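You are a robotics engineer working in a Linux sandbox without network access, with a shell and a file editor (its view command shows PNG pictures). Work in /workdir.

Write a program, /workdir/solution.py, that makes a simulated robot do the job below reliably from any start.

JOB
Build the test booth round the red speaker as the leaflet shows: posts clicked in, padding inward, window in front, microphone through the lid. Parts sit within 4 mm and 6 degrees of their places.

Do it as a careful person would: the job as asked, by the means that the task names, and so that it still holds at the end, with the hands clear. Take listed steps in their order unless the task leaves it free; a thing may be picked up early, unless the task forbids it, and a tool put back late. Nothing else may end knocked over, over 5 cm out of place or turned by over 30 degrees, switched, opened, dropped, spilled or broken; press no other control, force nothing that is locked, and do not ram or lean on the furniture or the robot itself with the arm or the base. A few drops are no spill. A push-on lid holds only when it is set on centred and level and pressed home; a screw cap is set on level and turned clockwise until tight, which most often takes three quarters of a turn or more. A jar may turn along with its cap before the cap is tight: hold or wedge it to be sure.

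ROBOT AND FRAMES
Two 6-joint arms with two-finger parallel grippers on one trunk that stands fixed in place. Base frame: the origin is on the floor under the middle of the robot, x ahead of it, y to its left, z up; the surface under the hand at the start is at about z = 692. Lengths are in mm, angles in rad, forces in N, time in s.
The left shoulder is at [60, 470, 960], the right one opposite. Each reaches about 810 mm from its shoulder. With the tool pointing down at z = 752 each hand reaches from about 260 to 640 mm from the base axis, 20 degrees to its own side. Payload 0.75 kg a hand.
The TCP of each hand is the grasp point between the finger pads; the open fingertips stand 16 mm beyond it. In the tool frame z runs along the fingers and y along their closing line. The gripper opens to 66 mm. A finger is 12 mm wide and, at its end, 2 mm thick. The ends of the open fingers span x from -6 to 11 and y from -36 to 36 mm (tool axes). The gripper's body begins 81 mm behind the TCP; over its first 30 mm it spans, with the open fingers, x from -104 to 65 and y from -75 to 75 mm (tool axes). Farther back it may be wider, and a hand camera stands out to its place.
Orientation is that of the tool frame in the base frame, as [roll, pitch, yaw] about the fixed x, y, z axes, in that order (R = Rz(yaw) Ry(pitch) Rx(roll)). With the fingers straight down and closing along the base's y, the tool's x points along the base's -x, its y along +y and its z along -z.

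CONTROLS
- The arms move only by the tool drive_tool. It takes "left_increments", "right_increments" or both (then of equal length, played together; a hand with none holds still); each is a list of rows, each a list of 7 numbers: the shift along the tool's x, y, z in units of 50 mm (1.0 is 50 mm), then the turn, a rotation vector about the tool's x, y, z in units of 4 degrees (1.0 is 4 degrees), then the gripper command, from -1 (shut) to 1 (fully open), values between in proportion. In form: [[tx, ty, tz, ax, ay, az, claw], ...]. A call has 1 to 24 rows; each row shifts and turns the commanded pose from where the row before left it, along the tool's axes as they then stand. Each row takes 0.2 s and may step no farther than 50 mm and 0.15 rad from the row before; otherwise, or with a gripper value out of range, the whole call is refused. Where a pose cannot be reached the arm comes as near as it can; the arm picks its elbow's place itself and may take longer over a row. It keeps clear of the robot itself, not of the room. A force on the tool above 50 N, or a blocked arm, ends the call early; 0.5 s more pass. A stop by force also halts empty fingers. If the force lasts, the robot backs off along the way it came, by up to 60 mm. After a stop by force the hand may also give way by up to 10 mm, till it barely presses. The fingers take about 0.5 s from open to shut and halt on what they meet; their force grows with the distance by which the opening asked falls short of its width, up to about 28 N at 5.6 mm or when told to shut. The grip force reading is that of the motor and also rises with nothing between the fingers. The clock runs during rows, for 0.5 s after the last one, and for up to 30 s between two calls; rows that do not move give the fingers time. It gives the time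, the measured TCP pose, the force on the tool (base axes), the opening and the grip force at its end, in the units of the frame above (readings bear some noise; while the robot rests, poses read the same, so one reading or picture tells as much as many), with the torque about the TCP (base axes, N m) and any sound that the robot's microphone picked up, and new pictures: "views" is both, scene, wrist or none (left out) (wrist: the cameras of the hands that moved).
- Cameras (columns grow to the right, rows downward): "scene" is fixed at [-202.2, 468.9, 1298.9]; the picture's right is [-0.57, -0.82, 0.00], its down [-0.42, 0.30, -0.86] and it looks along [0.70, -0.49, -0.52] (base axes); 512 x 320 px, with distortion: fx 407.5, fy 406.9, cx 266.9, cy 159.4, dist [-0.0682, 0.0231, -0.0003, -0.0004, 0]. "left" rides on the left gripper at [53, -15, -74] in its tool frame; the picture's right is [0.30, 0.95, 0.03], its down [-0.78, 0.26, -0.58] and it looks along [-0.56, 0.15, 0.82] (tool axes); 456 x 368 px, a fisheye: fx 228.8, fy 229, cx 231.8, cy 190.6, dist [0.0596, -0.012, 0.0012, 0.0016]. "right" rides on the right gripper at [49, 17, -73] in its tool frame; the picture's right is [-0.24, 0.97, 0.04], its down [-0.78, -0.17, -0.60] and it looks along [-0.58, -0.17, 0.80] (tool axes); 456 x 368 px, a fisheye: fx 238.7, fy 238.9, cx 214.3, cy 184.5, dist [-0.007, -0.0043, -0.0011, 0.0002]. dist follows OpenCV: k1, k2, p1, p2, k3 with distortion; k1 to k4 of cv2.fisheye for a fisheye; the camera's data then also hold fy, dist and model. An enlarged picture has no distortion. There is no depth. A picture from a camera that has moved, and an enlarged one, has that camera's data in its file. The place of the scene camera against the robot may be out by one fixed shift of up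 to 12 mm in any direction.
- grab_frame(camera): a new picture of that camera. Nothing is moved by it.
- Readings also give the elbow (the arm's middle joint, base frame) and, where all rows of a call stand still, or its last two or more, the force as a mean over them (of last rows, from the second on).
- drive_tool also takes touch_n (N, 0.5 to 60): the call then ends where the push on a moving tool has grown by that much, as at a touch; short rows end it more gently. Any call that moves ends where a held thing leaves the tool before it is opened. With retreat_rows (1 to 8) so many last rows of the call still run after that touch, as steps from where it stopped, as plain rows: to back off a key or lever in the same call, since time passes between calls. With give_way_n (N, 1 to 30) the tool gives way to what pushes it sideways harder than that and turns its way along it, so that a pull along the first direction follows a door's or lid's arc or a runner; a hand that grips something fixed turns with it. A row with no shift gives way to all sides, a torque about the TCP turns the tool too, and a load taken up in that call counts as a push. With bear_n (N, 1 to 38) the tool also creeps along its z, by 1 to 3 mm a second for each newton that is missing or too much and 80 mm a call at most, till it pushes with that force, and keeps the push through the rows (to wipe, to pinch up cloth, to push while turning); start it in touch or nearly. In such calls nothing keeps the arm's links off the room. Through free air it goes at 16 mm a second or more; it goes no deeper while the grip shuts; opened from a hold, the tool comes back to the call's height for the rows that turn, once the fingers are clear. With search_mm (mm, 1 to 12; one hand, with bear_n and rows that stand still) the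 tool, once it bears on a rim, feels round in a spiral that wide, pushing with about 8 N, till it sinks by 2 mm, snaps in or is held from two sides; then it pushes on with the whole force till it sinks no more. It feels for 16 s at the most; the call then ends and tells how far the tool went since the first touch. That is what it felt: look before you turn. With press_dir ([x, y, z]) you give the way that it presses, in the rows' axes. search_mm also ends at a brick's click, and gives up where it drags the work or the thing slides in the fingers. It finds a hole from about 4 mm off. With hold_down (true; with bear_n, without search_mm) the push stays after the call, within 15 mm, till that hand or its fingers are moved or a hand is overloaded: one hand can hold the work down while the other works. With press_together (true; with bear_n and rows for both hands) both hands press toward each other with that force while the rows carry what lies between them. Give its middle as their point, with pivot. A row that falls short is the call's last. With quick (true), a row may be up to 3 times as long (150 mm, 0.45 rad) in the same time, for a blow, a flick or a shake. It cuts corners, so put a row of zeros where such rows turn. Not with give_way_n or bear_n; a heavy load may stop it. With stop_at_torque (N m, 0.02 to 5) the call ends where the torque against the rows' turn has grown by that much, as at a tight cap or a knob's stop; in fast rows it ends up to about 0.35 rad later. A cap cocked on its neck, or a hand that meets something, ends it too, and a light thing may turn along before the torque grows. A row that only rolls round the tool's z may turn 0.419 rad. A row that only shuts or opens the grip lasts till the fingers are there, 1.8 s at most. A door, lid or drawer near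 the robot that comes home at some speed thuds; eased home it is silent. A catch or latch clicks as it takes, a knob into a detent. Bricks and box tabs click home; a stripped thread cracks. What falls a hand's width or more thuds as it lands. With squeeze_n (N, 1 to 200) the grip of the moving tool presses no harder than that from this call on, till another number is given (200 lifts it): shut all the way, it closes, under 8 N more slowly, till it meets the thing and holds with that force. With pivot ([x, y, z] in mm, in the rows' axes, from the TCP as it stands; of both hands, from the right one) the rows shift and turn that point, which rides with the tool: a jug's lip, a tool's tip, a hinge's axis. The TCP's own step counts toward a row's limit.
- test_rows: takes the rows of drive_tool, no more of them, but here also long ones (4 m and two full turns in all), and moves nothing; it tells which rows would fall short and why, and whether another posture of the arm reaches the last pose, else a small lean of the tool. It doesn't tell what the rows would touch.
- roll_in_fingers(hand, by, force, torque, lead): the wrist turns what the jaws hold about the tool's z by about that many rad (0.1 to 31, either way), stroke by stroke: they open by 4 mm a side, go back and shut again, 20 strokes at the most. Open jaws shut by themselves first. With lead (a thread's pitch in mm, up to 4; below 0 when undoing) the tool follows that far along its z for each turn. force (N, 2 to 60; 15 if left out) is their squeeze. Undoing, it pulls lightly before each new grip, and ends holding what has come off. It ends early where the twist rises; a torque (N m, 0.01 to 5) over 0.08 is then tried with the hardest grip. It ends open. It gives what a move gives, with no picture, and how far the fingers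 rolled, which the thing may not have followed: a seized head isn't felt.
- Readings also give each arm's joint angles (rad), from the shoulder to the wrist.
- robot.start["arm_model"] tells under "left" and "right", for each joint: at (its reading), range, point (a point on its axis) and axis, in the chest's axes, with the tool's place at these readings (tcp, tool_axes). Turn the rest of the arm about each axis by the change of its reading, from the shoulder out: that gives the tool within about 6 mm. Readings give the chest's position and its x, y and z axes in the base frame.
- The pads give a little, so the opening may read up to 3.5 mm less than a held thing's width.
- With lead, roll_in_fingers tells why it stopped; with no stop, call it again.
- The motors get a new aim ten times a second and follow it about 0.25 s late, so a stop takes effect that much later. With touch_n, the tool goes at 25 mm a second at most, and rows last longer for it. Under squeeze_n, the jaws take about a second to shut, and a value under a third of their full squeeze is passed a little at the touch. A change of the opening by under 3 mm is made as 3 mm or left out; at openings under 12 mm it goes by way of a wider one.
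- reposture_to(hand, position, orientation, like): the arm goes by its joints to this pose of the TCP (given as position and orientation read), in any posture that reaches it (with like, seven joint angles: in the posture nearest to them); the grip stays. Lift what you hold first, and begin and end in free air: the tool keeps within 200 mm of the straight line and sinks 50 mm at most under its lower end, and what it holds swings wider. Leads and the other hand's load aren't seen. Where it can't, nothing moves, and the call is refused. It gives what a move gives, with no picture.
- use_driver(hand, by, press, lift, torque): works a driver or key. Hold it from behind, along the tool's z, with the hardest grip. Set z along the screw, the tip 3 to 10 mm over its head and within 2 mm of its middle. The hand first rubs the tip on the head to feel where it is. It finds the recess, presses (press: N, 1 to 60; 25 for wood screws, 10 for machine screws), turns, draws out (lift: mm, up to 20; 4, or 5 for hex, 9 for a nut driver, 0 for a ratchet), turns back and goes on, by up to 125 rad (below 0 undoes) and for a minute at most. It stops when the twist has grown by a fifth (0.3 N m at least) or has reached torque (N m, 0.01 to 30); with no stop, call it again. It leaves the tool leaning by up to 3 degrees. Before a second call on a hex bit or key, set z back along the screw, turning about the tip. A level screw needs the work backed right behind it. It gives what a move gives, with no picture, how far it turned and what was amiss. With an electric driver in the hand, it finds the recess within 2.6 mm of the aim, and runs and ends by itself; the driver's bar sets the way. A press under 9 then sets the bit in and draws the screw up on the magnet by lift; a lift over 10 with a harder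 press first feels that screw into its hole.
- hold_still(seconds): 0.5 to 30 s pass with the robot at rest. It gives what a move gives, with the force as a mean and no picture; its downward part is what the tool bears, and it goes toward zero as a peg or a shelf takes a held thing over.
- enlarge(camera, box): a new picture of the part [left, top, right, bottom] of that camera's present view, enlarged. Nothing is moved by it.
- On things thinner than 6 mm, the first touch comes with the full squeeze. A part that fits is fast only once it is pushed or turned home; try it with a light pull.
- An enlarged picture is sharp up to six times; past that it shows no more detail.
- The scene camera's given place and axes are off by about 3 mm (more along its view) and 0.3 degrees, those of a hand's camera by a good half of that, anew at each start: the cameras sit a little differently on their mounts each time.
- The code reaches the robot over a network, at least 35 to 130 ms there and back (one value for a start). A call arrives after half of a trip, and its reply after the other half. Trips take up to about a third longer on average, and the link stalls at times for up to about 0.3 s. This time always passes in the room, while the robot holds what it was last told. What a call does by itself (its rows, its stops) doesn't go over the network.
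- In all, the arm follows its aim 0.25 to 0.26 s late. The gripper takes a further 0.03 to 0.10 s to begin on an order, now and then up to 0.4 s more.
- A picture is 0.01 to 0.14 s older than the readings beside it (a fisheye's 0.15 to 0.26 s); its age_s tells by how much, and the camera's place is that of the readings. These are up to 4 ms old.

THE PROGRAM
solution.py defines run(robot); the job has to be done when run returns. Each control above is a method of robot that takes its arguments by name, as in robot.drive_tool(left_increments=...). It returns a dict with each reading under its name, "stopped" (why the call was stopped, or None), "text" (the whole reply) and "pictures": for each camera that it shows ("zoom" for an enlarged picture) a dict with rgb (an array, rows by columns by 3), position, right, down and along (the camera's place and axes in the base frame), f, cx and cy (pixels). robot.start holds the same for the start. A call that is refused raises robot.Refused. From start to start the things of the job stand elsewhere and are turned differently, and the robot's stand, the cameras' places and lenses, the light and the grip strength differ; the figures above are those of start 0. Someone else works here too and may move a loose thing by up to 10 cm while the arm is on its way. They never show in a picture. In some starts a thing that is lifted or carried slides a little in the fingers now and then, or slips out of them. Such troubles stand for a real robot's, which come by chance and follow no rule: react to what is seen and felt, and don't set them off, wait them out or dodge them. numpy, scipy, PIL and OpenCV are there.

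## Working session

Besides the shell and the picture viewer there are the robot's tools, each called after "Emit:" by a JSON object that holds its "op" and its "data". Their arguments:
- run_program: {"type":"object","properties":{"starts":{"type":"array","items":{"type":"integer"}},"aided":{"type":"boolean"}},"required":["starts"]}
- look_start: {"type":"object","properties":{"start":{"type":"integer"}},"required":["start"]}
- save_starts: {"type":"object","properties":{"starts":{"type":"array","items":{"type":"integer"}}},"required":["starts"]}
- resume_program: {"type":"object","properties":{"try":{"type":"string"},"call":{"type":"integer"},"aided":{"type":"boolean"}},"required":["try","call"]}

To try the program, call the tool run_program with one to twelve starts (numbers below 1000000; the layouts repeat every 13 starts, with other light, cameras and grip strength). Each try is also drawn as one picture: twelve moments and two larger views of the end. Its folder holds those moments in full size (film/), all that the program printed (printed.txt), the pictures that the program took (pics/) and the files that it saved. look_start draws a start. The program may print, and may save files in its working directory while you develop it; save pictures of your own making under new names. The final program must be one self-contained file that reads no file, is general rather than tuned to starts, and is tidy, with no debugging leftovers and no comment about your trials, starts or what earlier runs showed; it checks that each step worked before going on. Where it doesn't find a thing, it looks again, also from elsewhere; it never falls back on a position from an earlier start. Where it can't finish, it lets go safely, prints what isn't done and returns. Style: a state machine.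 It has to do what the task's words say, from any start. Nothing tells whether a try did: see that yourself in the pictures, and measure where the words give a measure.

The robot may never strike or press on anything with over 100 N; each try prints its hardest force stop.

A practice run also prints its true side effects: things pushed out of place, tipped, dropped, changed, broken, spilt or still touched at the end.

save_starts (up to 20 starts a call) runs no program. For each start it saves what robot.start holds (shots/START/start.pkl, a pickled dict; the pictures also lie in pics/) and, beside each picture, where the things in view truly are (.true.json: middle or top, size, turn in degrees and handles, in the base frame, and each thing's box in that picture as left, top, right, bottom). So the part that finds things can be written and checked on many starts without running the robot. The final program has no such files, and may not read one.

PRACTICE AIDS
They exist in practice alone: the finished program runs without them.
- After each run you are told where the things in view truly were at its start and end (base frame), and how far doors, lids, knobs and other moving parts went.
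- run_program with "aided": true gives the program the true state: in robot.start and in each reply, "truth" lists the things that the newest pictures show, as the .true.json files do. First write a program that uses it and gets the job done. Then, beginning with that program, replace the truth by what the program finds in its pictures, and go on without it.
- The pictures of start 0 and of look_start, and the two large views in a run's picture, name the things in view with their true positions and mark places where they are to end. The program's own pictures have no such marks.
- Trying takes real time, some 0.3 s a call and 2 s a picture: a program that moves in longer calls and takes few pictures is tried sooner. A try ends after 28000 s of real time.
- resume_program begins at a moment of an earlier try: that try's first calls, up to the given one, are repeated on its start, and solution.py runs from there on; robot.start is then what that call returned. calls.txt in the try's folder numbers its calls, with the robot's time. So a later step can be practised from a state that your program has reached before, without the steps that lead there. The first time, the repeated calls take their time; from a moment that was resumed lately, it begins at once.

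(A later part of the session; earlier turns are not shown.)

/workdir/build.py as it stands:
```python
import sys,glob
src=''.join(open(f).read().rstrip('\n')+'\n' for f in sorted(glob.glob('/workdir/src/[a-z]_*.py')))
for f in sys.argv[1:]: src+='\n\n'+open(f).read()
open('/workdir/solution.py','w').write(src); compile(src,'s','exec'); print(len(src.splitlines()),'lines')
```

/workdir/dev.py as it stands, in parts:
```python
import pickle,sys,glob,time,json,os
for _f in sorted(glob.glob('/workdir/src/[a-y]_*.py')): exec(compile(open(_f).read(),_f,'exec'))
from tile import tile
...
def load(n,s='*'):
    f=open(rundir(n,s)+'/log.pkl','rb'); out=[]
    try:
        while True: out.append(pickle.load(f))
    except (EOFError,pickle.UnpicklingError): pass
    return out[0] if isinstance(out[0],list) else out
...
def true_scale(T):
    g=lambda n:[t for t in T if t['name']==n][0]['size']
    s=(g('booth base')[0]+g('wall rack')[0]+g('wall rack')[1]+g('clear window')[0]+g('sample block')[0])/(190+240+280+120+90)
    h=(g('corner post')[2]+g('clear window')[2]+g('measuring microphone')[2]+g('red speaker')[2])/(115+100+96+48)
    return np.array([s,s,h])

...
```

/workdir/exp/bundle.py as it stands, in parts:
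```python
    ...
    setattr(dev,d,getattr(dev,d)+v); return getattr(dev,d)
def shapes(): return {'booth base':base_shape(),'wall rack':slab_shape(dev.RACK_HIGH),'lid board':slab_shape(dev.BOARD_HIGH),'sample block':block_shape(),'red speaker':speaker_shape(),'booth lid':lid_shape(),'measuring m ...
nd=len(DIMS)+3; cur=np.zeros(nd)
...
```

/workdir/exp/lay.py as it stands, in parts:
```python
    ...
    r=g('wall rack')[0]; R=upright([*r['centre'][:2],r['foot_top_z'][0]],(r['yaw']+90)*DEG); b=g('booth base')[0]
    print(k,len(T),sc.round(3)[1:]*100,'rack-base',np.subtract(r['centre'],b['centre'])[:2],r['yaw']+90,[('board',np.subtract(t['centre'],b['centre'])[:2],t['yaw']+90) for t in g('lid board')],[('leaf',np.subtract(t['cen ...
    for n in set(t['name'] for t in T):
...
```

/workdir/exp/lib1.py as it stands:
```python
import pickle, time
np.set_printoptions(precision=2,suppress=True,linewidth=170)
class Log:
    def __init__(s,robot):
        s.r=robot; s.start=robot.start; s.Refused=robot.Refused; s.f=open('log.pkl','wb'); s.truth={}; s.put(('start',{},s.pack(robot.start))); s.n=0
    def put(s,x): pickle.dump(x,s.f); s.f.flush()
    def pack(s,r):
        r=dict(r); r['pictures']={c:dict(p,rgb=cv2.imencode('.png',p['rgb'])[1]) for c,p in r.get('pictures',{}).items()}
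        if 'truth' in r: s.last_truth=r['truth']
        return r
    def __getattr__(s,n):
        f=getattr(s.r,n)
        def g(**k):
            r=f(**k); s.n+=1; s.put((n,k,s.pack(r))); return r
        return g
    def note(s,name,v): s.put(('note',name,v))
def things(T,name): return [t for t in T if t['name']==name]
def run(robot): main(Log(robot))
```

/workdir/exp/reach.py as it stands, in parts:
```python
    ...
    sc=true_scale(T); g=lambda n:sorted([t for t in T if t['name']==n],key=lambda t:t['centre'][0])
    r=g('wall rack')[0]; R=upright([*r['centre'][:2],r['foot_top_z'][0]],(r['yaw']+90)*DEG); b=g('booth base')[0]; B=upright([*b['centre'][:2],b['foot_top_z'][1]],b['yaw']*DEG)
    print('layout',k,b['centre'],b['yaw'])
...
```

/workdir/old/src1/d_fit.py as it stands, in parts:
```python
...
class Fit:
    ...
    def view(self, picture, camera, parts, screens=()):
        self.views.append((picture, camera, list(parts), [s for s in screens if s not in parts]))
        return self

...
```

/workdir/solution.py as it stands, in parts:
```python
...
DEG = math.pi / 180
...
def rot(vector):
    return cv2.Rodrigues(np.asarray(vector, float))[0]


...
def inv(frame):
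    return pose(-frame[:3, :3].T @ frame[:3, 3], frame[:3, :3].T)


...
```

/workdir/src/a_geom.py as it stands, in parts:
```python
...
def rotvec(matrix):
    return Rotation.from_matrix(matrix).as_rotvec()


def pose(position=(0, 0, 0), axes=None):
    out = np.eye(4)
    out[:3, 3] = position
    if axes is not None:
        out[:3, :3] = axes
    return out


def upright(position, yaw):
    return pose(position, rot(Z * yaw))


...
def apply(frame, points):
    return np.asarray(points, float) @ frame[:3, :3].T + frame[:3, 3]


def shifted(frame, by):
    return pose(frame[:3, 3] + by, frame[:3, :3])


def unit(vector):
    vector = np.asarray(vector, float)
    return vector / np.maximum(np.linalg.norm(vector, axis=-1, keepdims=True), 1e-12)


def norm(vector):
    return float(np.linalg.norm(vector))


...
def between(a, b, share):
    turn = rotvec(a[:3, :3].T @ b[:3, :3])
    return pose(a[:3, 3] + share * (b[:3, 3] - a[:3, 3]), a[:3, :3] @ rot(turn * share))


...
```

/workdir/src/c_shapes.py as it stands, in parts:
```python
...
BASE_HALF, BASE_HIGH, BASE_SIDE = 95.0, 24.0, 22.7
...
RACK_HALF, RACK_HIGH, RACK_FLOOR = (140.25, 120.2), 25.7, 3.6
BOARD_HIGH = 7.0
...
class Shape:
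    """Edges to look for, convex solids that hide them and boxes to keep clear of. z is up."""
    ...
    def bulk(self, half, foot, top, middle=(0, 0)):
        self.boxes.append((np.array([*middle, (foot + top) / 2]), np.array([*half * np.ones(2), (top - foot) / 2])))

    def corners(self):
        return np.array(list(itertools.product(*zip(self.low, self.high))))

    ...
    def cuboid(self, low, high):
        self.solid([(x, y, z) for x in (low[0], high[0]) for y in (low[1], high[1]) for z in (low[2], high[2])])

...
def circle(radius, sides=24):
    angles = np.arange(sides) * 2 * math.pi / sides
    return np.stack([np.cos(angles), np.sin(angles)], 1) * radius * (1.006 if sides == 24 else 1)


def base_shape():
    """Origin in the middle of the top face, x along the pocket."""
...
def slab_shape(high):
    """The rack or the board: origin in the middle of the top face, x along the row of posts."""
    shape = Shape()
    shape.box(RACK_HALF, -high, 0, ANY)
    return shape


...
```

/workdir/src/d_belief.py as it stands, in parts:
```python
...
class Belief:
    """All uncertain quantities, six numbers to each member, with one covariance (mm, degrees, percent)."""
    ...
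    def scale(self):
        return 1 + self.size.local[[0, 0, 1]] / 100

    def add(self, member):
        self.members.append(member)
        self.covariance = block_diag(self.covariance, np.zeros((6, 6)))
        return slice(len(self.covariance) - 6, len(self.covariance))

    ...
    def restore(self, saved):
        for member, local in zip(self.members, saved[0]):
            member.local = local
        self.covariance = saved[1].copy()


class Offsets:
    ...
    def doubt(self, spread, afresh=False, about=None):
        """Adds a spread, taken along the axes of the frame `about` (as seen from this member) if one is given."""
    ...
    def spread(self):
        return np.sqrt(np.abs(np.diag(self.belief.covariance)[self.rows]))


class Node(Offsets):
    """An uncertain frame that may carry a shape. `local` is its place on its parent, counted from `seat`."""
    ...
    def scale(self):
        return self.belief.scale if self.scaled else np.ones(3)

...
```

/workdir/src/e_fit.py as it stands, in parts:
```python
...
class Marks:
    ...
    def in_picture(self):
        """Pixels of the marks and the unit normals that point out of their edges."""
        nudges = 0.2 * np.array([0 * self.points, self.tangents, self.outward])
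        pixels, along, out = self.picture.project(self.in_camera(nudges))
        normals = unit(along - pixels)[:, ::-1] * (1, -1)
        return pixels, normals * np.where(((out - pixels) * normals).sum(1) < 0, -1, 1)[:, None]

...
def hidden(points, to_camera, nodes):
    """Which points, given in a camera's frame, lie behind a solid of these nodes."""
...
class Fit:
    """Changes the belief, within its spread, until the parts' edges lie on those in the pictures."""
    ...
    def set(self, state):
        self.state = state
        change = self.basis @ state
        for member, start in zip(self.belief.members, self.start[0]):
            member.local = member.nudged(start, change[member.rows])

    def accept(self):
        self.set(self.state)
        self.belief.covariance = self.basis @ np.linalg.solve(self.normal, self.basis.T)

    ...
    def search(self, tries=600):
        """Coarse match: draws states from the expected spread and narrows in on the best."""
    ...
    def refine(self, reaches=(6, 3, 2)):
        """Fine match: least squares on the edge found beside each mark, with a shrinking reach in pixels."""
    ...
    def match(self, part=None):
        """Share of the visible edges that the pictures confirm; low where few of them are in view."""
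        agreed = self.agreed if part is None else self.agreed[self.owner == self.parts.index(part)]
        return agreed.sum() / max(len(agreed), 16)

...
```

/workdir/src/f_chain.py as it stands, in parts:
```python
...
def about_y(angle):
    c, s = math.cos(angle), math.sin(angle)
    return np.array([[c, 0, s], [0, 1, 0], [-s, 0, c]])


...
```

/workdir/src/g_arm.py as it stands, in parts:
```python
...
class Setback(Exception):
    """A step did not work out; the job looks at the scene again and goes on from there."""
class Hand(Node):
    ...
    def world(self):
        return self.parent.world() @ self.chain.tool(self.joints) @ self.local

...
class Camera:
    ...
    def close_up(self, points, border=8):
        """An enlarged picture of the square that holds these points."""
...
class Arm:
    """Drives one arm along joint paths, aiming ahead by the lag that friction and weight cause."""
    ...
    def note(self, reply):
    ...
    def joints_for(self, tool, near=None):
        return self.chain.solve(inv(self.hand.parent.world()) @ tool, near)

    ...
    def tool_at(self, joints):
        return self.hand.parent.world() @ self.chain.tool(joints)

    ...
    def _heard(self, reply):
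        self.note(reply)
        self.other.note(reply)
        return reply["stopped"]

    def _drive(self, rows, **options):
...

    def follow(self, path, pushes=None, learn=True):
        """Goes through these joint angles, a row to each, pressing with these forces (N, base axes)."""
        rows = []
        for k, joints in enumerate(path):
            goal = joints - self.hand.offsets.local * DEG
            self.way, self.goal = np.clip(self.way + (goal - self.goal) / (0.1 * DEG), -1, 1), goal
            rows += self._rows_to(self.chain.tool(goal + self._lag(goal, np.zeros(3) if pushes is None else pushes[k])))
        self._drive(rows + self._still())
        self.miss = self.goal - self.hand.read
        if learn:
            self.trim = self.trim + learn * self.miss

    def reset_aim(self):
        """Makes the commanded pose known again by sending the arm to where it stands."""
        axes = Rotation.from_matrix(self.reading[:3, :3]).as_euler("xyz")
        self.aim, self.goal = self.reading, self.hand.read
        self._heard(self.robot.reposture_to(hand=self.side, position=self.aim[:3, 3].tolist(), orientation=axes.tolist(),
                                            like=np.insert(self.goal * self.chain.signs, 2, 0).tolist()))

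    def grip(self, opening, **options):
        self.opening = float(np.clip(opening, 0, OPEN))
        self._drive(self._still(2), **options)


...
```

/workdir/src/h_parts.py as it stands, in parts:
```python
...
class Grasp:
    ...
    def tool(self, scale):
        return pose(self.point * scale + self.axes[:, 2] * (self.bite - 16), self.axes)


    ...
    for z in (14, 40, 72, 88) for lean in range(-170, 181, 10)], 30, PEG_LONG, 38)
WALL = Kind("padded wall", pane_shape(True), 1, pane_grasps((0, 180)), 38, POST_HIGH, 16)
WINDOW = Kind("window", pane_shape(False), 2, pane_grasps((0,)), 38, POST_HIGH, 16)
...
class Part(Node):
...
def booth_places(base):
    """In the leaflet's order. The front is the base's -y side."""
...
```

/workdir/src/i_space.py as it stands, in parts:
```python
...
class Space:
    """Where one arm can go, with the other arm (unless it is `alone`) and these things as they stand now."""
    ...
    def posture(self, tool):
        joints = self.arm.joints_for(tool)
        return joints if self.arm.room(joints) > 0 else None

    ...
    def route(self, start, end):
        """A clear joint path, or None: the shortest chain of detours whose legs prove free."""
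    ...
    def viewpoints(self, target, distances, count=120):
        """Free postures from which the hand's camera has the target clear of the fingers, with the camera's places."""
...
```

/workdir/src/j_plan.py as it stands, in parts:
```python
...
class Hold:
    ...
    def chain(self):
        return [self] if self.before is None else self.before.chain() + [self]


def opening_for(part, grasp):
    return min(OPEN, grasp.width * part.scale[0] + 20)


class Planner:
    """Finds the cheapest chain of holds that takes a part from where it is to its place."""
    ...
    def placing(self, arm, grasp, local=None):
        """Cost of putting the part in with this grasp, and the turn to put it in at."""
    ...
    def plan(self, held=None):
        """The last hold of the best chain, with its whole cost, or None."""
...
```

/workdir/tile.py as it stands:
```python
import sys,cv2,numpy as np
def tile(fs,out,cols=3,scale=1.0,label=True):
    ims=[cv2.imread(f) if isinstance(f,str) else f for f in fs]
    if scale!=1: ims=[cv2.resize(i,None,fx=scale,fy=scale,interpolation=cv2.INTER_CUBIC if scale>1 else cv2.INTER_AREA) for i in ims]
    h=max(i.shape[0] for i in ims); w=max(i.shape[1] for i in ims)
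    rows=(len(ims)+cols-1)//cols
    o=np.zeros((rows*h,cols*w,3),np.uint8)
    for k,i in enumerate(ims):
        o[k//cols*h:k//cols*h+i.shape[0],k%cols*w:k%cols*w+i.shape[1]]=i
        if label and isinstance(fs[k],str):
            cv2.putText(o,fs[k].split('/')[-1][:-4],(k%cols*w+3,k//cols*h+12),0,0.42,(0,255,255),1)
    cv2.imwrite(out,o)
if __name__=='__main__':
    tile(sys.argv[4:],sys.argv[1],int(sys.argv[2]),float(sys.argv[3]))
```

```bash
cd /workdir && cat > src/k_sight.py <<'EOF'


# ---------------------------------------------------------------- the robot at its bench

PARK = np.array([0.3, -0.5, 2.0, 0.0, 1.6, 0.0])


def bulk_shape(half, foot, top, middle=(0, 0)):
    shape = Shape()
    shape.bulk(half, foot, top, middle)
    shape.cuboid((*np.subtract(middle, half), foot), (*np.add(middle, half), top - 2))
    return shape


class Bench:
    """The arms, the cameras and the things round them; moves through free space and looks."""

    def __init__(self, robot):
        self.belief = Belief()
        self.arms = left, right = [Arm(robot, side, self.belief) for side in ("left", "right")]
        left.other, right.other = right, left
        self.overview = Camera(robot, "scene", self.belief)
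        self.table = Node(self.belief, bulk_shape(2000, -500, 0), local=pose((0, 0, 830)))
        self.things = [self.table, Node(self.belief, bulk_shape((300, 700), 500, 815, (-100, 0)), scaled=False)]

    def space(self, arm):
        return Space(arm, self.things)

    def screens(self):
        return self.things + [arm.hand for arm in self.arms]

    def travel(self, arm, joints):
        if joints is None:
            raise Setback(f"the {arm.side} arm does not reach")
        if np.abs(joints - arm.hand.joints).max() > 0.02:
            path = self.space(arm).route(arm.hand.joints, joints)
            if path is None:
                raise Setback(f"the {arm.side} arm has no free way")
            arm.follow(path, learn=0.3)

    def reach(self, arm, tool):
        self.travel(arm, self.space(arm).posture(tool))

    def park(self, arm):
        self.travel(arm, PARK * (1 if arm.side == "left" else -1, 1, 1, 1, 1, 1))

    def vantage(self, arm, points, distances, liking):
        """Takes the hand's camera to the free viewpoint that shows most of these points and is liked best."""
        def worth(view):
            to_eye = pose(-view[1])
            return liking(*view) - 3 * hidden(apply(to_eye, points), to_eye, self.things + [arm.other.hand]).mean()

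        space = self.space(arm)
        for stretch in (1, 1.5, 2.2):
            views = space.viewpoints(points.mean(0), np.multiply(distances, stretch))
            if len(views) > 5:
                return self.travel(arm, max(views, key=worth)[0])
        raise Setback(f"the {arm.side} arm finds no viewpoint")

    def loosen(self, thing, amount):
        """Allows for a thing having slid by about so many mm, in the fingers or on what it stands on."""
        if isinstance(thing.parent, Hand):
            thing.doubt(np.array([1, 0.15, 1, 0.15, 1.2, 0.15]) * amount, about=inv(thing.local))
        else:
            frame = thing.world()
            thing.doubt(np.array([1, 1, 0.1, 0.02, 0.02, 0.6]) * amount, about=inv(frame) @ pose(frame[:3, 3]))

    def locate(self, things, pictures, doubts=(0,), need=0.55):
        """Fits things to pictures, allowing for more and more slide; tells whether they were found."""
        saved = self.belief.saved()
        for amount in doubts:
            self.loosen(things[0], amount)
            fits = []
            while len(fits) < 2 and not any(fit.match() > 0.8 for fit in fits):
                fit = Fit(pictures, things, self.screens())
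                fits.append((fit.search() if fits else fit).refine())
                self.belief.restore(fit.start)
            self.fit = max(fits, key=Fit.merit)
            if self.fit.match() > need:
                self.fit.accept()
                return True
            self.belief.restore(saved)
        return False


def outline(thing):
    return thing.at(thing.shape.corners())
EOF
python3 - <<'EOF'
s=open('/workdir/src/g_arm.py').read()
s=s.replace('''    def reset_aim(self):''','''    def glide(self, tool, stride=6.0, learn=0.5):
        """Moves the tool straight to this pose, `stride` mm to a row."""
        joints = self.goal + self.hand.offsets.local * DEG
        start, end = self.tool_at(joints), tool @ inv(self.hand.local)
        step = inv(start) @ end
        count = math.ceil(max(norm(step[:3, 3]), 150 * norm(rotvec(step[:3, :3])), 1e-6) / stride)
        path = [self.joints_for(between(start, end, (k + 1) / count), joints) for k in range(count)]
        if min(map(self.room, path)) < -0.05:
            raise Setback(f"the {self.side} arm does not reach")
        self.follow(path, learn=learn)

    def reset_aim(self):''')
s=s.replace("pushes=None, learn=True","pushes=None, learn=0.0").replace('''        if learn:
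            self.trim = self.trim + learn * self.miss
''','''        self.trim = self.trim + learn * self.miss
''').replace('''        self.other.note(reply)
''','''        self.other.note(reply)
        self.reply = reply
''')
open('/workdir/src/g_arm.py','w').write(s)
EOF
cat > exp/lib2.py <<'EOF'
def true_scale(T):
    g=lambda n:[t for t in T if t['name']==n][0]['size']
    s=(g('booth base')[0]+g('wall rack')[0]+g('wall rack')[1]+g('clear window')[0]+g('sample block')[0])/(190+240+280+120+90)
    h=(g('corner post')[2]+g('clear window')[2]+g('measuring microphone')[2]+g('red speaker')[2])/(115+100+96+48)
    return np.array([s,s,h])
def draw(fit,k=0,text=None):
    m=fit.marks[k]; a=sum(len(x.rows) for x in fit.marks[:k]); ok=fit.agreed[a:a+len(m.rows)]
    im=np.ascontiguousarray(m.picture.rgb[:,:,::-1].astype(np.uint8))
    for p,o in zip(m.in_picture()[0],ok):
        cv2.circle(im,tuple(np.round(p*16).astype(int)),13,(0,255,255) if o else (255,0,255),-1,cv2.LINE_AA,4)
    if text: cv2.putText(im,text,(3,im.shape[0]-8),0,0.45,(0,0,0),3); cv2.putText(im,text,(3,im.shape[0]-8),0,0.45,(255,255,255),1)
    return im
FITS=[0]
_locate=Bench.locate
def locate(self,things,pictures,*a,**k):
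    t=time.process_time(); before=things[0].world(); ok=_locate(self,things,pictures,*a,**k); f=self.fit; FITS[0]+=1
    sv=self.belief.saved(); f.set(f.state); D=inv(before)@things[0].world()
    nm=getattr(getattr(things[0],'kind',None),'name',getattr(things[0],'name','?'))
    txt='%s %.2f/%d chi %.0f'%(nm,f.match(),len(f.agreed),f.state@f.state)
    for i in range(len(f.marks)): cv2.imwrite('f%03d_%d.jpg'%(FITS[0],i),draw(f,i,txt))
    if not f.marks: cv2.imwrite('f%03d_0.jpg'%FITS[0],pictures[0].rgb[:,:,::-1].astype(np.uint8))
    self.belief.restore(sv)
    P('  fit',FITS[0],'ok' if ok else 'FAILED',txt,D[:3,3].round(1),(rotvec(D[:3,:3])/DEG).round(1),'%.2fs'%(time.process_time()-t))
    return ok
Bench.locate=locate
DBG=open('dbg.txt','w')
def P(*a): print(*a,file=DBG,flush=True)
def seed(b,T,rng):
    sc=true_scale(T); B=b.belief; parts=[]
    tb=things(T,'booth base')[0]; z0=tb['foot_top_z'][0]
    b.table.put(None,pose((0,0,z0)),(0,0,3,0,0,0))
    for t in T:
        n=t['name']; c=np.array(t['centre']); y=t['yaw']*DEG
        at=lambda yy=0: upright([c[0],c[1],0],y+yy); sp=(2,2,.5,.1,.1,1.5)
        if n=='booth base': o=b.base=Node(B,base_shape(),b.table,at(),(3,3,0,0,0,1),(0,0,BASE_HIGH)); o.name='base'
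        elif n=='wall rack': o=b.rack=Node(B,slab_shape(RACK_HIGH),b.table,at(np.pi/2),(3,3,0,0,0,1),(0,0,RACK_HIGH)); o.name='rack'
        elif n=='lid board': o=Node(B,slab_shape(BOARD_HIGH),b.table,at(np.pi/2),(3,3,0,0,0,1),(0,0,BOARD_HIGH))
        elif n=='test booth leaflet': o=Node(B,bulk_shape((4,230),0,305),b.table,at(np.pi/2)@pose((-100*sc[0],0,0),about_y(30*DEG)))
        else:
            K,z={'sample block':(BLOCK,7),'red speaker':(SPEAKER,7),'booth lid':(LID,7),'measuring microphone':(MICROPHONE,7),'corner post':(POST,26),'clear window':(WINDOW,3.6),'padded wall':(WALL,3.6)}[n]
            loc=at() if K is not WALL else at(np.pi)@pose([0,-6*sc[0]-1.7,0],rot(-X*t['tilt']*DEG))
            o=Part(B,K,b.table,loc,sp if K not in(WALL,WINDOW) else (2,2,.5,.7,.1,1.5),(0,0,z)); parts.append(o)
        b.things.append(o)
    return parts
EOF
cat > exp/e8.py <<'EOF'
def calibrate(b,arm,n=8):
    seen=[]
    for k in range(n):
        b.vantage(arm,outline(b.base)[1::2],(230,420),lambda q,e:min([norm((q-s)*(2,1.5,1.5,1,1,.7)) for s in seen],default=-abs(q[5])))
        seen.append(arm.hand.joints)
        b.locate([b.base],[arm.camera.close_up(outline(b.base),40 if k<2 else 12)])
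        P(arm.side,arm.hand.offsets.local,arm.hand.offsets.spread(),arm.camera.node.spread(),b.belief.size.local[:2],b.belief.size.spread()[:2])
    b.park(arm)
def err(arm,T):
    H=arm.hand.world(); return np.r_[H[:3,3]-T[:3,3],rotvec(H[:3,:3]@T[:3,:3].T)/DEG].round(1)
def fetch(b,part,hold):
    arm=hold.arm; giver=arm.other if arm.other.load is part else None
    arm.grip(opening_for(part,hold.grasp))
    goal=lambda back=0: part.world()@hold.tool@pose(-Z*back)
    b.reach(arm,goal(BACK)); P(' reach',err(arm,goal(BACK)))
    b.locate([part],[arm.camera.close_up(outline(part),14)],(1,4))
    arm.glide(goal()); P(' at',err(arm,goal()))
    b.locate([part],[arm.camera.close_up(outline(part),14)],(0.3,))
    for k in range(3):
        if norm(err(arm,goal())[:3])<1.3: break
        arm.glide(goal(),learn=.7); P(' at',err(arm,goal()))
    local=inv(arm.hand.world())@part.world()
    arm.grip(0); P(' width',arm.width,hold.grasp.width*part.scale[0],arm.reply[arm.side+'_grasp_force'],err(arm,goal()))
    ideal=inv(hold.tool); d=apply(local@hold.tool,[0,0,0])*[1,0,1]
    part.put(arm.hand,pose(d)@ideal,(1,.4,1,.5,1.5,.5),about=hold.tool); arm.load=part
    if giver:
        giver.load=None; giver.grip(opening_for(part,hold.grasp)); giver.glide(giver.hand.world()@pose(-Z*BACK),10)
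    else:
        arm.glide(shifted(arm.hand.world(),Z*(part.kind.rise+8)),5)
    P(' lifted',arm.width,arm.miss/DEG)
    b.locate([part],[arm.camera.close_up(outline(part),14)],(0.3,2,6))
def show(b,part,tag):
    arm=part.parent; o=[a for a in b.arms if a.hand is not arm][0]
    b.vantage(o,outline(part),(200,330),lambda q,e:-(e[2]-part.at()[2])/100)
    b.locate([part],[o.camera.close_up(outline(part),10)],(0.3,2))
def place(b,part,hold,pl,turn):
    arm=hold.arm; K=part.kind; tr=K.travel*part.scale[2]
    seat=lambda h=0: shifted(pl.world()@turn,Z*h)
    goal=lambda h: seat(h)@inv(part.local)
    def off():
        D=inv(seat())@part.world(); return np.r_[D[:3,3],rotvec(D[:3,:3])/DEG].round(2)
    b.reach(arm,goal(tr+HOVER))
    mouth=apply(seat(tr),part.shape.corners()[::2]*[1,1,0]*part.scale+[0,0,3])
    own=arm.camera.node.at()-mouth.mean(0)
    def liking(q,e):
        v=unit(e-mouth.mean(0)); return norm(np.cross(v,unit(own)))-abs(v[2]-.55)*2-norm(e-mouth.mean(0))/500
    b.vantage(arm.other,np.r_[mouth,outline(b.base)[1::2]],(220,400),liking)
    def look():
        pts=np.r_[outline(b.base),outline(part)]
        pics=[a.camera.close_up(pts) for a in (arm,arm.other)]
        b.locate([b.base]+[p for p in b.things if getattr(p,'place',None) and p.kind is POST],pics,(.5,3)); b.locate([part],pics,(.3,2,6)); P(' off',off(),'tr',round(tr,1),arm.force)
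    look(); arm.glide(goal(tr+5),3); look()
    for k in range(8):
        arm.glide(goal(tr+3),8,learn=.6); o=off()
        arm.glide(goal(tr-4.5),8,learn=0); P(' peck',o,off(),arm.force)
        if off()[2]<tr-1.8 or tr==0: break
        look()
    else: raise Setback('no entry')
    if tr>6: arm.glide(goal(-2),5,learn=0)
    P(' down',off(),arm.force,[l for l in arm.reply['text'].split('\n') if 'ound' in l])
    q=arm.hand.joints
    for F in np.arange(8,K.press+1,7.5):
        arm.follow([q]*2,[-Z*(F-3),-Z*F]); snd=[l for l in arm.reply['text'].split('\n') if not l.startswith(('left','right','chest','time'))]
        P(' press',F,off(),arm.force,snd,arm.width)
        if snd: P([k for k in arm.reply if not k.startswith(('left','right'))]); break
    arm.follow([arm.hand.joints]); look()
    W=part.world(); arm.load=None; arm.grip(hold.grasp.width*part.scale[0]+9)
    part.put(b.base,upright([0,0,0],pl.yaw)@turn,(.6,.6,1,.5,.5,1.5),pl.seat); part.place=pl; pl.part=part
    arm.glide(arm.hand.world()@pose(-Z*BACK),8)
    b.locate([b.base,part],[a.camera.close_up(np.r_[outline(b.base),outline(part)]) for a in (arm,arm.other)],(1,3)); P(' final',off())
def main(robot):
    T=[t for t in LAY.values() if any(np.abs(np.subtract(things(t,u['name'])[0]['centre'],u['centre'])[:2]).max()<1 for u in robot.start['truth'] if u['name']=='booth base')][0]
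    b=Bench(robot); parts=seed(b,T,None); P(true_scale(T)*100-100)
    for a in b.arms: a.reset_aim()
    for a in b.arms: b.park(a)
    for a in b.arms: calibrate(b,a)
    for pl in booth_places(b.base):
        best=None; t=time.process_time()
        for part in sorted([p for p in parts if p.kind is pl.kind and p.place is None],key=lambda p:p.at()[0])[:1]:
            planner=Planner(b.arms,b.things,part,pl); r=planner.plan()
        P('==',pl.kind.name,pl.seat,'%.1fs'%(time.process_time()-t),'call',robot.n,r and (round(r[0],1),[(h.arm.side,h.grasp.point,h.grasp.axes[:,2]) for h in r[1].chain()]))
        if not r: continue
        for h in r[1].chain():
            if h.before: b.reach(h.before.arm,h.meeting@inv(part.local))
            fetch(b,part,h)
            b.park(h.arm.other)
        place(b,part,h,pl,planner.placing(h.arm,h.grasp,h.tool)[1])
        b.park(h.arm.other); b.park(h.arm)
EOF
python3 -c "
import pickle
open('/workdir/exp/laydata.py','w').write('LAY='+repr(pickle.load(open('/workdir/layouts.pkl','rb'))))"
cat > exp/plan_test.py <<'EOF'
import sys; sys.path.insert(0,'/workdir')
from dev import *
os.chdir('/tmp')
exec(open('/workdir/exp/lib1.py').read()); exec(open('/workdir/exp/lib2.py').read()); exec(open('/workdir/exp/laydata.py').read())
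class R: pass
for k in map(int,sys.argv[1:]):
    robot=R(); robot.start=pickle.load(open(f'/workdir/shots/{k}/start.pkl','rb'))
    b=Bench(robot); parts=seed(b,LAY[k],None); b.belief.size.local[:2]=true_scale(LAY[k])[1:]*100-100; out=[]; t=time.time()
    for pl in booth_places(b.base):
        part=sorted([p for p in parts if p.kind is pl.kind and p.place is None],key=lambda p:p.at()[0])[0]
        r=Planner(b.arms,b.things,part,pl).plan()
        out.append(pl.kind.name.split()[-1][:3]+':'+('NONE' if not r else '%.1f'%r[0]+''.join('%s%d'%(h.arm.side[0].upper(),round(np.arctan2(-h.grasp.axes[2,0],-h.grasp.axes[2,2])/DEG)) for h in r[1].chain())))
        part.put(b.base,upright([0,0,0],pl.yaw),(0,)*6,pl.seat); part.place=pl
    print(k,'%.0fs'%(time.time()-t),*out)
EOF
python3 exp/plan_test.py 8 0 9
```

```text
8 5s blo:2.2R20 spe:0.1R0 pos:0.1L10 pos:0.0L0 pos:0.0L0 pos:0.0L0 wal:0.0L0 wal:0.0L0 wal:0.2L10 win:0.0L0 lid:0.1R0 mic:0.2R10
0 5s blo:2.3R20 spe:0.1R10 pos:0.1L10 pos:0.0L0 pos:0.4L20 pos:3.7L40 wal:0.1L10 wal:4.8L60R0 wal:0.4L30 win:0.1L10 lid:0.1R10 mic:0.2R10
9 4s blo:2.1R30 spe:0.0R0 pos:0.0R0 pos:0.0R0 pos:0.0R0 pos:0.1R10 wal:0.1R10 wal:0.3R20 wal:1.6R40 win:0.0R0 lid:0.0R0 mic:0.1R0
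```

```bash
cd /workdir && (python3 exp/plan_test.py 1 2 3 4 5 & python3 exp/plan_test.py 6 7 10 11 12; wait); python3 build.py exp/lib1.py exp/lib2.py exp/laydata.py exp/e8.py
```

```text
6 4s blo:1.7R20 spe:0.0R0 pos:0.2R20 pos:0.4R30 pos:1.1R50 pos:0.9L40 wal:4.5R60 wal:6.1L80R10 wal:4.7L60R0 win:1.6R40 lid:0.0R0 mic:0.1R10
7 4s blo:1.4R20 spe:0.2R10 pos:0.8R40 pos:0.7L40 pos:1.6R60 pos:NONE wal:6.2L-10R40 wal:4.8L70R20 wal:6.7L80 win:2.7R50 lid:0.2R20 mic:0.4R30
10 4s blo:1.6R20 spe:0.0R10 pos:1.1L50 pos:0.1L10 pos:1.1L50 pos:7.1L40R60 wal:3.5L50 wal:4.6L60R0 wal:5.0L60R30 win:0.9L40 lid:0.1R10 mic:0.2R20
11 4s blo:1.7R20 spe:0.0R0 pos:0.1R10 pos:0.2R20 pos:0.7R40 pos:8.0R60L150R10 wal:2.6R50 wal:4.6R60 wal:4.8L60R0 win:0.8R40 lid:0.0R0 mic:0.1R0
12 4s blo:2.0R20 spe:0.0R0 pos:0.1R10 pos:0.4R30 pos:0.9R40 pos:7.6L60R60 wal:5.8L80R20 wal:4.5L60R0 wal:4.5L60R0 win:1.2R40 lid:0.1R0 mic:0.1R10
1 4s blo:NONE spe:1.0R-10 pos:0.0R0 pos:0.0R0 pos:0.0R0 pos:0.1R10 wal:0.2R20 wal:0.4R30 wal:2.1R40 win:0.1R10 lid:0.1R0 mic:2.1R-10
2 4s blo:2.2R20 spe:0.1R10 pos:1.5L50 pos:NONE pos:0.6L30 pos:0.1L10 wal:2.7L50 wal:1.0L40 wal:0.9L30 win:4.8L60R0 lid:0.1R10 mic:0.3R10
3 4s blo:3.1R30 spe:0.5R30 pos:9.1L30R60 pos:0.6L30 pos:0.0L0 pos:0.5L30 wal:0.2L20 wal:0.2L20 wal:3.1L40 win:6.3L50R40 lid:0.4R30 mic:0.5R30
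4 5s blo:1.8R30 spe:0.0R0 pos:0.0R0 pos:0.1R10 pos:0.4R30 pos:1.2R50 wal:0.9R40 wal:7.3L70R0 wal:4.5L60R0 win:0.7R30 lid:0.0R0 mic:0.1R0
5 3s blo:2.5R20 spe:0.1R10 pos:1.1R50 pos:0.4L30 pos:7.0L30R60 pos:7.2L40R60 wal:5.8L-20R40 wal:4.9L70R20 wal:NONE win:4.0L60 lid:0.2R20 mic:0.4R30
1539 lines
```

Emit:
{"op": "run_program", "data": {"starts": [9], "aided": true}}

```text
start 9: the program crashed; ended at 285 s after 167 calls; force stops 0; side effects: booth post0 is still touched; picture: runs/010_start9/film.png
truly, at the start (base frame, mm): booth base middle [428.0, -227.0, 730.0], turned 170.0 degrees; sample block middle [385.0, -501.0, 733.0], turned -97.0 degrees; red speaker middle [392.0, -418.0, 748.0], turned -160.0 degrees; clear window middle [272.0, 34.0, 769.0], turned 105.0 degrees; padded wall middle [324.0, 48.0, 768.0], turned -75.0 degrees; padded wall middle [383.0, 64.0, 768.0], turned -75.0 degrees; padded wall middle [443.0, 80.0, 768.0], turned -75.0 degrees; booth lid middle [510.0, -537.0, 742.0], turned -22.0 degrees; measuring microphone middle [345.0, -594.0, 770.0], turned 153.0 degrees; corner post middle [302.0, -78.0, 784.0], turned 105.0 degrees; corner post middle [361.0, -62.0, 784.0], turned 105.0 degrees; corner post middle [421.0, -46.0, 784.0], turned -163.0 degrees; corner post middle [480.0, -30.0, 784.0], turned 21.0 degrees; wall rack middle [374.0, 13.0, 731.0], turned -75.0 degrees; test booth leaflet middle [674.0, -184.0, 840.0], turned -82.0 degrees; lid board middle [471.0, -520.0, 735.0], turned -99.0 degrees
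truly, at the end (base frame, mm): booth base middle [428.0, -227.0, 730.0], turned 170.0 degrees; sample block middle [392.0, -508.0, 733.0], turned -99.0 degrees; red speaker middle [417.0, -222.0, 759.0], turned 66.0 degrees; clear window middle [272.0, 34.0, 769.0], turned 105.0 degrees; padded wall middle [324.0, 48.0, 768.0], turned -75.0 degrees; padded wall middle [383.0, 64.0, 768.0], turned -75.0 degrees; padded wall middle [443.0, 80.0, 768.0], turned -75.0 degrees; booth lid middle [510.0, -537.0, 742.0], turned -22.0 degrees; measuring microphone middle [345.0, -596.0, 770.0], turned 154.0 degrees; corner post middle [501.0, -176.0, 794.0], turned 170.0 degrees; corner post middle [361.0, -62.0, 784.0], turned 105.0 degrees; corner post middle [421.0, -46.0, 784.0], turned -163.0 degrees; corner post middle [480.0, -30.0, 784.0], turned 21.0 degrees; test booth leaflet middle [674.0, -184.0, 840.0], turned -82.0 degrees; wall rack middle [374.0, 13.0, 731.0], turned -75.0 degrees; lid board middle [471.0, -521.0, 735.0], turned -99.0 degrees
Traceback (most recent call last):
  File "solution.py", line 1401, in run
    def run(robot): main(Log(robot))
                    ~~~~^^^^^^^^^^^^
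  File "solution.py", line 1538, in main
    place(b,part,h,pl,planner.placing(h.arm,h.grasp,h.tool)[1])
    ~~~~~^^^^^^^^^^^^^^^^^^^^^^^^^^^^^^^^^^^^^^^^^^^^^^^^^^^^^^
  File "solution.py", line 1509, in place
    else: raise Setback('no entry')
          ^^^^^^^^^^^^^^^^^^^^^^^^^
<run_path>.Setback: no entry
```

```bash
cd /workdir && cut -c1-200 runs/010_start9/dbg.txt | awk 'NR<=17 || NR>=32' | head -130
```

```text
[-7.17 -7.17 -7.24]
  fit 1 ok base 0.99/161 chi 7 [-1.2  1.2 -1.9] [ 0.   0.  -0.8] 0.11s
left [ 0.83 -0.25 -0.12 -3.01 -0.84  1.03] [0.57 0.44 0.5  0.77 0.88 1.13] [1.74 1.77 2.35 0.18 0.18 0.18] [-6.87 -8.67] [1.46 2.34]
  fit 2 ok base 0.95/146 chi 2 [0.1 0.1 0.1] [0.  0.  0.3] 0.03s
left [ 0.59 -0.21  0.06 -2.92 -1.35  0.67] [0.28 0.32 0.33 0.09 0.13 0.3 ] [1.61 1.43 2.01 0.16 0.15 0.16] [-7.34 -6.41] [0.8  1.33]
  fit 3 ok base 0.97/190 chi 2 [-0.2  0.1 -0.6] [ 0.   0.  -0.1] 0.03s
left [ 0.54 -0.29  0.13 -2.87 -1.39  0.74] [0.27 0.31 0.32 0.07 0.1  0.25] [0.54 1.25 1.77 0.09 0.12 0.15] [-7.1  -7.09] [0.76 1.09]
  fit 4 ok base 0.94/255 chi 1 [-0.6  0.7 -0.4] [ 0.  0. -0.] 0.03s
left [ 0.55 -0.11 -0.1  -2.86 -1.38  0.77] [0.27 0.25 0.21 0.07 0.09 0.24] [0.44 1.09 1.66 0.09 0.12 0.15] [-7.05 -7.25] [0.73 1.03]
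  fit 5 ok base 0.98/167 chi 1 [-0. -0.  0.] [ 0.  0. -0.] 0.03s
left [ 0.55 -0.08 -0.12 -2.85 -1.38  0.76] [0.27 0.23 0.21 0.05 0.07 0.23] [0.37 0.98 1.5  0.07 0.12 0.15] [-7.08 -6.49] [0.52 0.84]
  fit 6 ok base 1.00/174 chi 1 [-0.1  0.1 -0.3] [ 0.  0. -0.] 0.03s
left [ 0.56 -0.01 -0.18 -2.83 -1.39  0.74] [0.27 0.19 0.15 0.05 0.06 0.22] [0.36 0.79 1.11 0.07 0.12 0.15] [-7.08 -6.52] [0.36 0.69]
  fit 7 ok base 0.97/234 chi 1 [-0.   0.   0.1] [0. 0. 0.] 0.03s
left [ 0.56 -0.01 -0.18 -2.84 -1.39  0.75] [0.27 0.18 0.14 0.05 0.06 0.22] [0.33 0.76 1.1  0.06 0.12 0.15] [-7.1  -6.34] [0.35 0.64]
  fit 8 ok base 0.95/225 chi 2 [-0. -0.  0.] [0. 0. 0.] 0.04s
left [ 0.56  0.02 -0.2  -2.83 -1.38  0.74] [0.27 0.18 0.13 0.04 0.05 0.22] [0.32 0.74 1.06 0.06 0.11 0.15] [-7.09 -5.8 ] [0.33 0.56]
  fit 16 ok base 1.00/40 chi 1 [0.1 0.3 0.2] [ 0. -0. -0.] 0.02s
right [ 0.99 -0.17  0.39 -4.77  0.66 -2.42] [0.24 0.12 0.08 0.04 0.06 0.21] [0.35 0.59 0.63 0.06 0.11 0.16] [-7.18 -6.2 ] [0.18 0.45]
== sample block [ 0.  0. -5.] 0.1s call 50 (2.1, [('right', array([ 0.  ,  0.  , 10.75]), array([ 0.5 ,  0.  , -0.87]))])
 reach [ 4.8 11.5  9.2 -2.6  1.8  6.4]
  fit 17 ok sample block 0.86/97 chi 3 [ 2.5 -1.1  0. ] [-0.   0.  -0.2] 0.07s
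 at [14.9  0.2 15.6 -3.  -0.2  3.6]
  fit 18 ok sample block 0.87/92 chi 1 [ 0.3  0.1 -0. ] [-0.  -0.  -0.1] 0.02s
 at [11.4 -1.5 11.2 -2.  -0.2  1.9]
 at [11.4 -2.1 10.7 -1.2 -0.9  1.6]
 at [10.5 -2.8 10.9 -1.  -1.6  0.8]
 width 0.0 51.613254338359084 21.0 [ 1.2 -5.3  9.9 -1.3 -1.  -1. ]
 lifted 0.0 [ 0.2  -2.17 -0.69 -1.81  1.29 -0.8 ]
  fit 19 FAILED sample block 0.44/124 chi 11 [  0.6   2.3 -14.9] [ 1.1 -0.3  0.8] 0.20s
  fit 20 ok base 0.96/203 chi 5 [0.3 0.4 0.1] [-0.  0.  0.] 0.04s
  fit 21 FAILED sample block 0.50/82 chi 14 [22.8 -0.1 10. ] [-1.2 -9.7 -0.1] 0.24s
 off [ 49.06 -15.64  -8.69   1.25  -5.07   0.71] tr 4.7 [-8.1 -6.7  4.4]
  fit 22 ok base 0.92/212 chi 14 [-0.4 -0.8 -0. ] [-0.  0.  0.] 0.04s
  fit 23 FAILED sample block 0.11/54 chi 1 [-2.5 -0.3  0.6] [-0.1  7.3  0.1] 0.23s
 off [ 39.45 -16.3  -10.23   0.42  -3.42   0.77] tr 4.7 [-1.   0.2  2.3]
 peck [ 17.26 -13.35  -1.97  -0.32  -1.41   0.61] [ 4.97 -7.51 -1.01 -0.35 -0.47  0.54] [-9.7 -4.6  2.3]
 down [ 4.97 -7.51 -1.01 -0.35 -0.47  0.54] [-9.7 -4.6  2.3] []
  fit 24 ok base 0.96/192 chi 6 [ 0.2 -0.  -0. ] [-0. -0. -0.] 0.04s
  fit 25 FAILED sample block 0.30/54 chi 7 [ 3.8  0.2 -8.8] [ -0.1 -13.8  -0.2] 0.23s
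 off [ 10.21 -11.48  -2.74  -0.45  -1.04   0.94] tr 4.7 [-9.5 -4.8  3. ]
  fit 26 ok base 0.84/321 chi 15 [-0.1 -0.1 -0. ] [-0. -0. -0.] 0.05s
 final [ 0.16 -1.25 -2.98 -0.06 -0.07 -0.21]
== speaker [0.  0.  9.5] 0.3s call 85 (0.0, [('right', array([ 0.,  0., 32.]), array([ 0.,  0., -1.]))])
 reach [ 20.7 -31.7  19.3  -2.5  -2.5  -3.4]
  fit 27 ok speaker 1.00/96 chi 3 [0.8 2.1 0.4] [-0.   0.   0.1] 0.06s
 at [ 16.6 -36.1  18.9  -3.2  -2.2  -3.3]
  fit 28 ok speaker 1.00/107 chi 3 [ 0.1  0.  -0.1] [ 0. -0.  0.] 0.02s
 at [  6.8 -26.4   8.8  -2.3  -1.   -3.2]
 at [  0.  -13.2   1.9  -1.5  -0.2  -1. ]
 at [-1.3 -5.7 -0.5 -0.6 -0.2 -0.5]
 width 45.2 46.007652758825465 27.9 [-2.9 -5.2 -0.6 -0.6  0.1  0. ]
 lifted 45.2 [-0.78 -1.1  -0.35 -3.34  0.02  2.6 ]
  fit 29 ok speaker 0.76/161 chi 3 [-0.1  1.1 -0.5] [0.7 0.6 0. ] 0.07s
  fit 30 ok base 0.98/180 chi 2 [-0.2  0.5 -0.1] [-0.   0.  -0.1] 0.04s
  fit 31 ok speaker 0.83/66 chi 2 [ 0.  -0.3  0.2] [-0.4 -0.1 -0. ] 0.03s
 off [-20.08  57.23  -8.16   7.29   0.74   3.28] tr 0.0 [-8.6 -8.2 15.7]
  fit 32 ok base 0.99/176 chi 9 [ 0.6 -0.   0.1] [-0.  -0.  -0.1] 0.04s
  fit 33 ok speaker 0.77/60 chi 1 [-0. -0. -0.] [-0.2 -0.  -0. ] 0.07s
 off [-8.73 46.83 -9.25  5.36  0.23  3.58] tr 0.0 [-10.3  -4.6  17. ]
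 peck [ -3.45  20.77 -12.92   3.07   0.04   1.4 ] [ -1.26  11.59 -12.21   1.33   0.17   1.  ] [-5.9 -3.6  1.1]
 down [ -1.26  11.59 -12.21   1.33   0.17   1.  ] [-5.9 -3.6  1.1] []
  fit 34 ok base 1.00/207 chi 0 [ 0. -0.  0.] [-0. -0. -0.] 0.04s
  fit 35 ok speaker 0.90/50 chi 0 [-0.  0.  0.] [-0.  0.  0.] 0.03s
 off [ -0.43  12.49 -14.13   1.31  -0.29   1.25] tr 0.0 [ 5.6 -0.1  9.1]
  fit 36 ok base 0.77/288 chi 11 [0.2 0.1 0.1] [-0.  0. -0.] 0.12s
 final [-0.14  1.17  1.88 -0.47 -0.11  0.04]
== post [-66.1 -66.1   0. ] 0.2s call 116 (0.0, [('right', array([ 0.,  0., 72.]), array([ 0.,  0., -1.]))])
 reach [-23.9 -35.5 -12.8  -1.3   5.4  -0.3]
  fit 37 ok post 0.87/106 chi 4 [-1.8  0.3 -0.4] [-0. -0.  2.] 0.07s
 at [-17.  -33.1 -12.4  -1.2   3.6  -1. ]
  fit 38 ok post 0.78/60 chi 0 [-0.  0. -0.] [ 0. -0.  0.] 0.05s
 at [-13.2 -23.1 -11.1  -1.4   2.7  -0.5]
 at [-7.6 -5.8 -4.1 -0.1  1.1  0.2]
 at [-3.5 -1.8 -2.2 -0.   0.6  0.2]
 width 17.7 18.371127358264413 27.6 [-2.8 -1.5 -2.4  0.   0.4  0.3]
 lifted 17.7 [-0.58 -0.04  0.61 -0.47 -0.43 -0.4 ]
  fit 39 ok post 0.92/151 chi 6 [ 0.6 -0.8 -0.7] [-0.4 -0.9 -0.6] 0.03s
  fit 40 ok base 0.99/156 chi 2 [-0.6  0.2 -0. ] [-0.   0.   0.2] 0.03s
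  fit 41 ok post 0.96/73 chi 0 [-0.   0.1  0. ] [0. 0. 0.] 0.03s
 off [-24.91 -29.34  47.39  -0.23   4.45   0.49] tr 12.3 [-11.9  -6.7  -0.7]
  fit 42 ok base 0.98/165 chi 4 [ 0.2 -0.1 -0. ] [0. 0. 0.] 0.04s
  fit 43 ok post 0.88/72 chi 1 [-0.  -0.4 -0.1] [-0.1  0.  -0. ] 0.04s
 off [-21.03 -16.98  27.87  -0.05   2.92   0.41] tr 12.3 [4.3 3.5 1.2]
 peck [-10.01  -5.    10.96   1.13   1.09   0.07] [-7.73 -2.09 10.65  0.18  1.21 -0.3 ] [11.8  6.7 -0.2]
  fit 44 ok base 0.98/165 chi 0 [-0.  -0.1 -0. ] [-0. -0. -0.] 0.04s
  fit 45 ok post 0.92/75 chi 1 [0.  0.4 0.1] [ 0.1  0.  -0. ] 0.03s
 off [-7.65 -2.07 10.69  0.35  1.23 -0.3 ] tr 12.3 [11.8  6.7 -0.2]
 peck [-6.82 -4.27 24.51 -0.42  1.03 -0.07] [-6.6  -0.42 16.26 -0.34  0.95 -0.42] [2.1 1.9 2. ]
  fit 46 ok base 0.99/168 chi 0 [ 0.  0. -0.] [-0. -0.  0.] 0.04s
  fit 47 ok post 0.91/76 chi 0 [0.  0.1 0.1] [-0.  0. -0.] 0.04s
 off [-6.6  -0.68 16.75 -0.36  0.98 -0.37] tr 12.3 [2.1 1.9 2. ]
 peck [-5.18  0.25 21.13 -0.14  0.56 -0.4 ] [-5.2   0.75 14.18 -0.27  0.81 -0.3 ] [2.5 0.5 1.1]
  fit 48 ok base 0.99/169 chi 3 [ 0.   0.1 -0. ] [0. 0. 0.] 0.04s
  fit 49 ok post 0.96/76 chi 1 [-0.  -0.4 -0. ] [-0.2  0.  -0. ] 0.04s
 off [-5.2   0.05 13.9  -0.42  0.8  -0.32] tr 12.3 [2.5 0.5 1.1]
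 peck [-2.33  2.19 16.61  0.14  0.09 -0.39] [-4.11  1.25 12.45 -0.26  0.64 -0.2 ] [1.4 0.6 2.6]
  fit 50 ok base 0.99/170 chi 0 [-0.  -0.1  0. ] [-0. -0. -0.] 0.04s
  fit 51 ok post 0.95/76 chi 0 [-0.   0.3  0. ] [ 0.1  0.  -0. ] 0.04s
 off [-4.09  1.01 12.28 -0.18  0.77 -0.22] tr 12.3 [1.4 0.6 2.6]
 peck [-0.09  1.35 14.71 -0.16  0.01 -0.31] [-3.   -0.7  13.06 -0.48  0.63 -0.06] [1.6 1.2 2.7]
  fit 52 ok base 0.98/169 chi 1 [-0. -0. -0.] [-0.  0.  0.] 0.04s
  fit 53 ok post 0.92/75 chi 0 [-0.1 -0.1  0.1] [-0.1  0.  -0. ] 0.04s
 off [-3.02 -1.06 13.2  -0.62  0.65 -0.14] tr 12.3 [1.6 1.2 2.7]
 peck [ 0.14  0.88 16.42 -0.01 -0.22  0.23] [-3.12 -0.39 11.71 -0.3   0.59  0.18] [1.9 1.8 1.2]
  fit 54 ok base 0.98/169 chi 0 [ 0.1  0.  -0. ] [-0.  0.  0.] 0.04s
  fit 55 ok post 0.93/75 chi 0 [-0.1  0.   0. ] [-0.  0. -0.] 0.03s
 off [-3.17 -0.74 11.6  -0.37  0.7   0.14] tr 12.3 [1.9 1.8 1.2]
 peck [-0.96 -0.89 17.02  0.    0.06  0.18] [-1.93 -0.75 11.09 -0.31  0.63  0.06] [4.2 2.5 4.3]
  fit 56 ok base 0.98/166 chi 0 [-0.  -0.1 -0. ] [-0. -0.  0.] 0.04s
  fit 57 ok post 0.95/75 chi 0 [-0.   0.1  0.1] [ 0.  0. -0.] 0.03s
 off [-1.93 -1.38 11.   -0.35  0.72  0.13] tr 12.3 [4.2 2.5 4.3]
 peck [ 0.83  0.89 14.65  0.17 -0.04 -0.06] [-2.21 -1.85 11.26 -0.51  0.71 -0.04] [1.4 1.1 3.1]
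  fit 58 ok base 0.98/169 chi 1 [ 0.   0.1 -0. ] [-0.  0. -0.] 0.03s
  fit 59 ok post 0.97/75 chi 1 [-0.  -0.1  0.2] [-0.1  0.  -0. ] 0.03s
 off [-2.18 -2.46 11.64 -0.6   0.7  -0.06] tr 12.3 [1.4 1.1 3.1]
```

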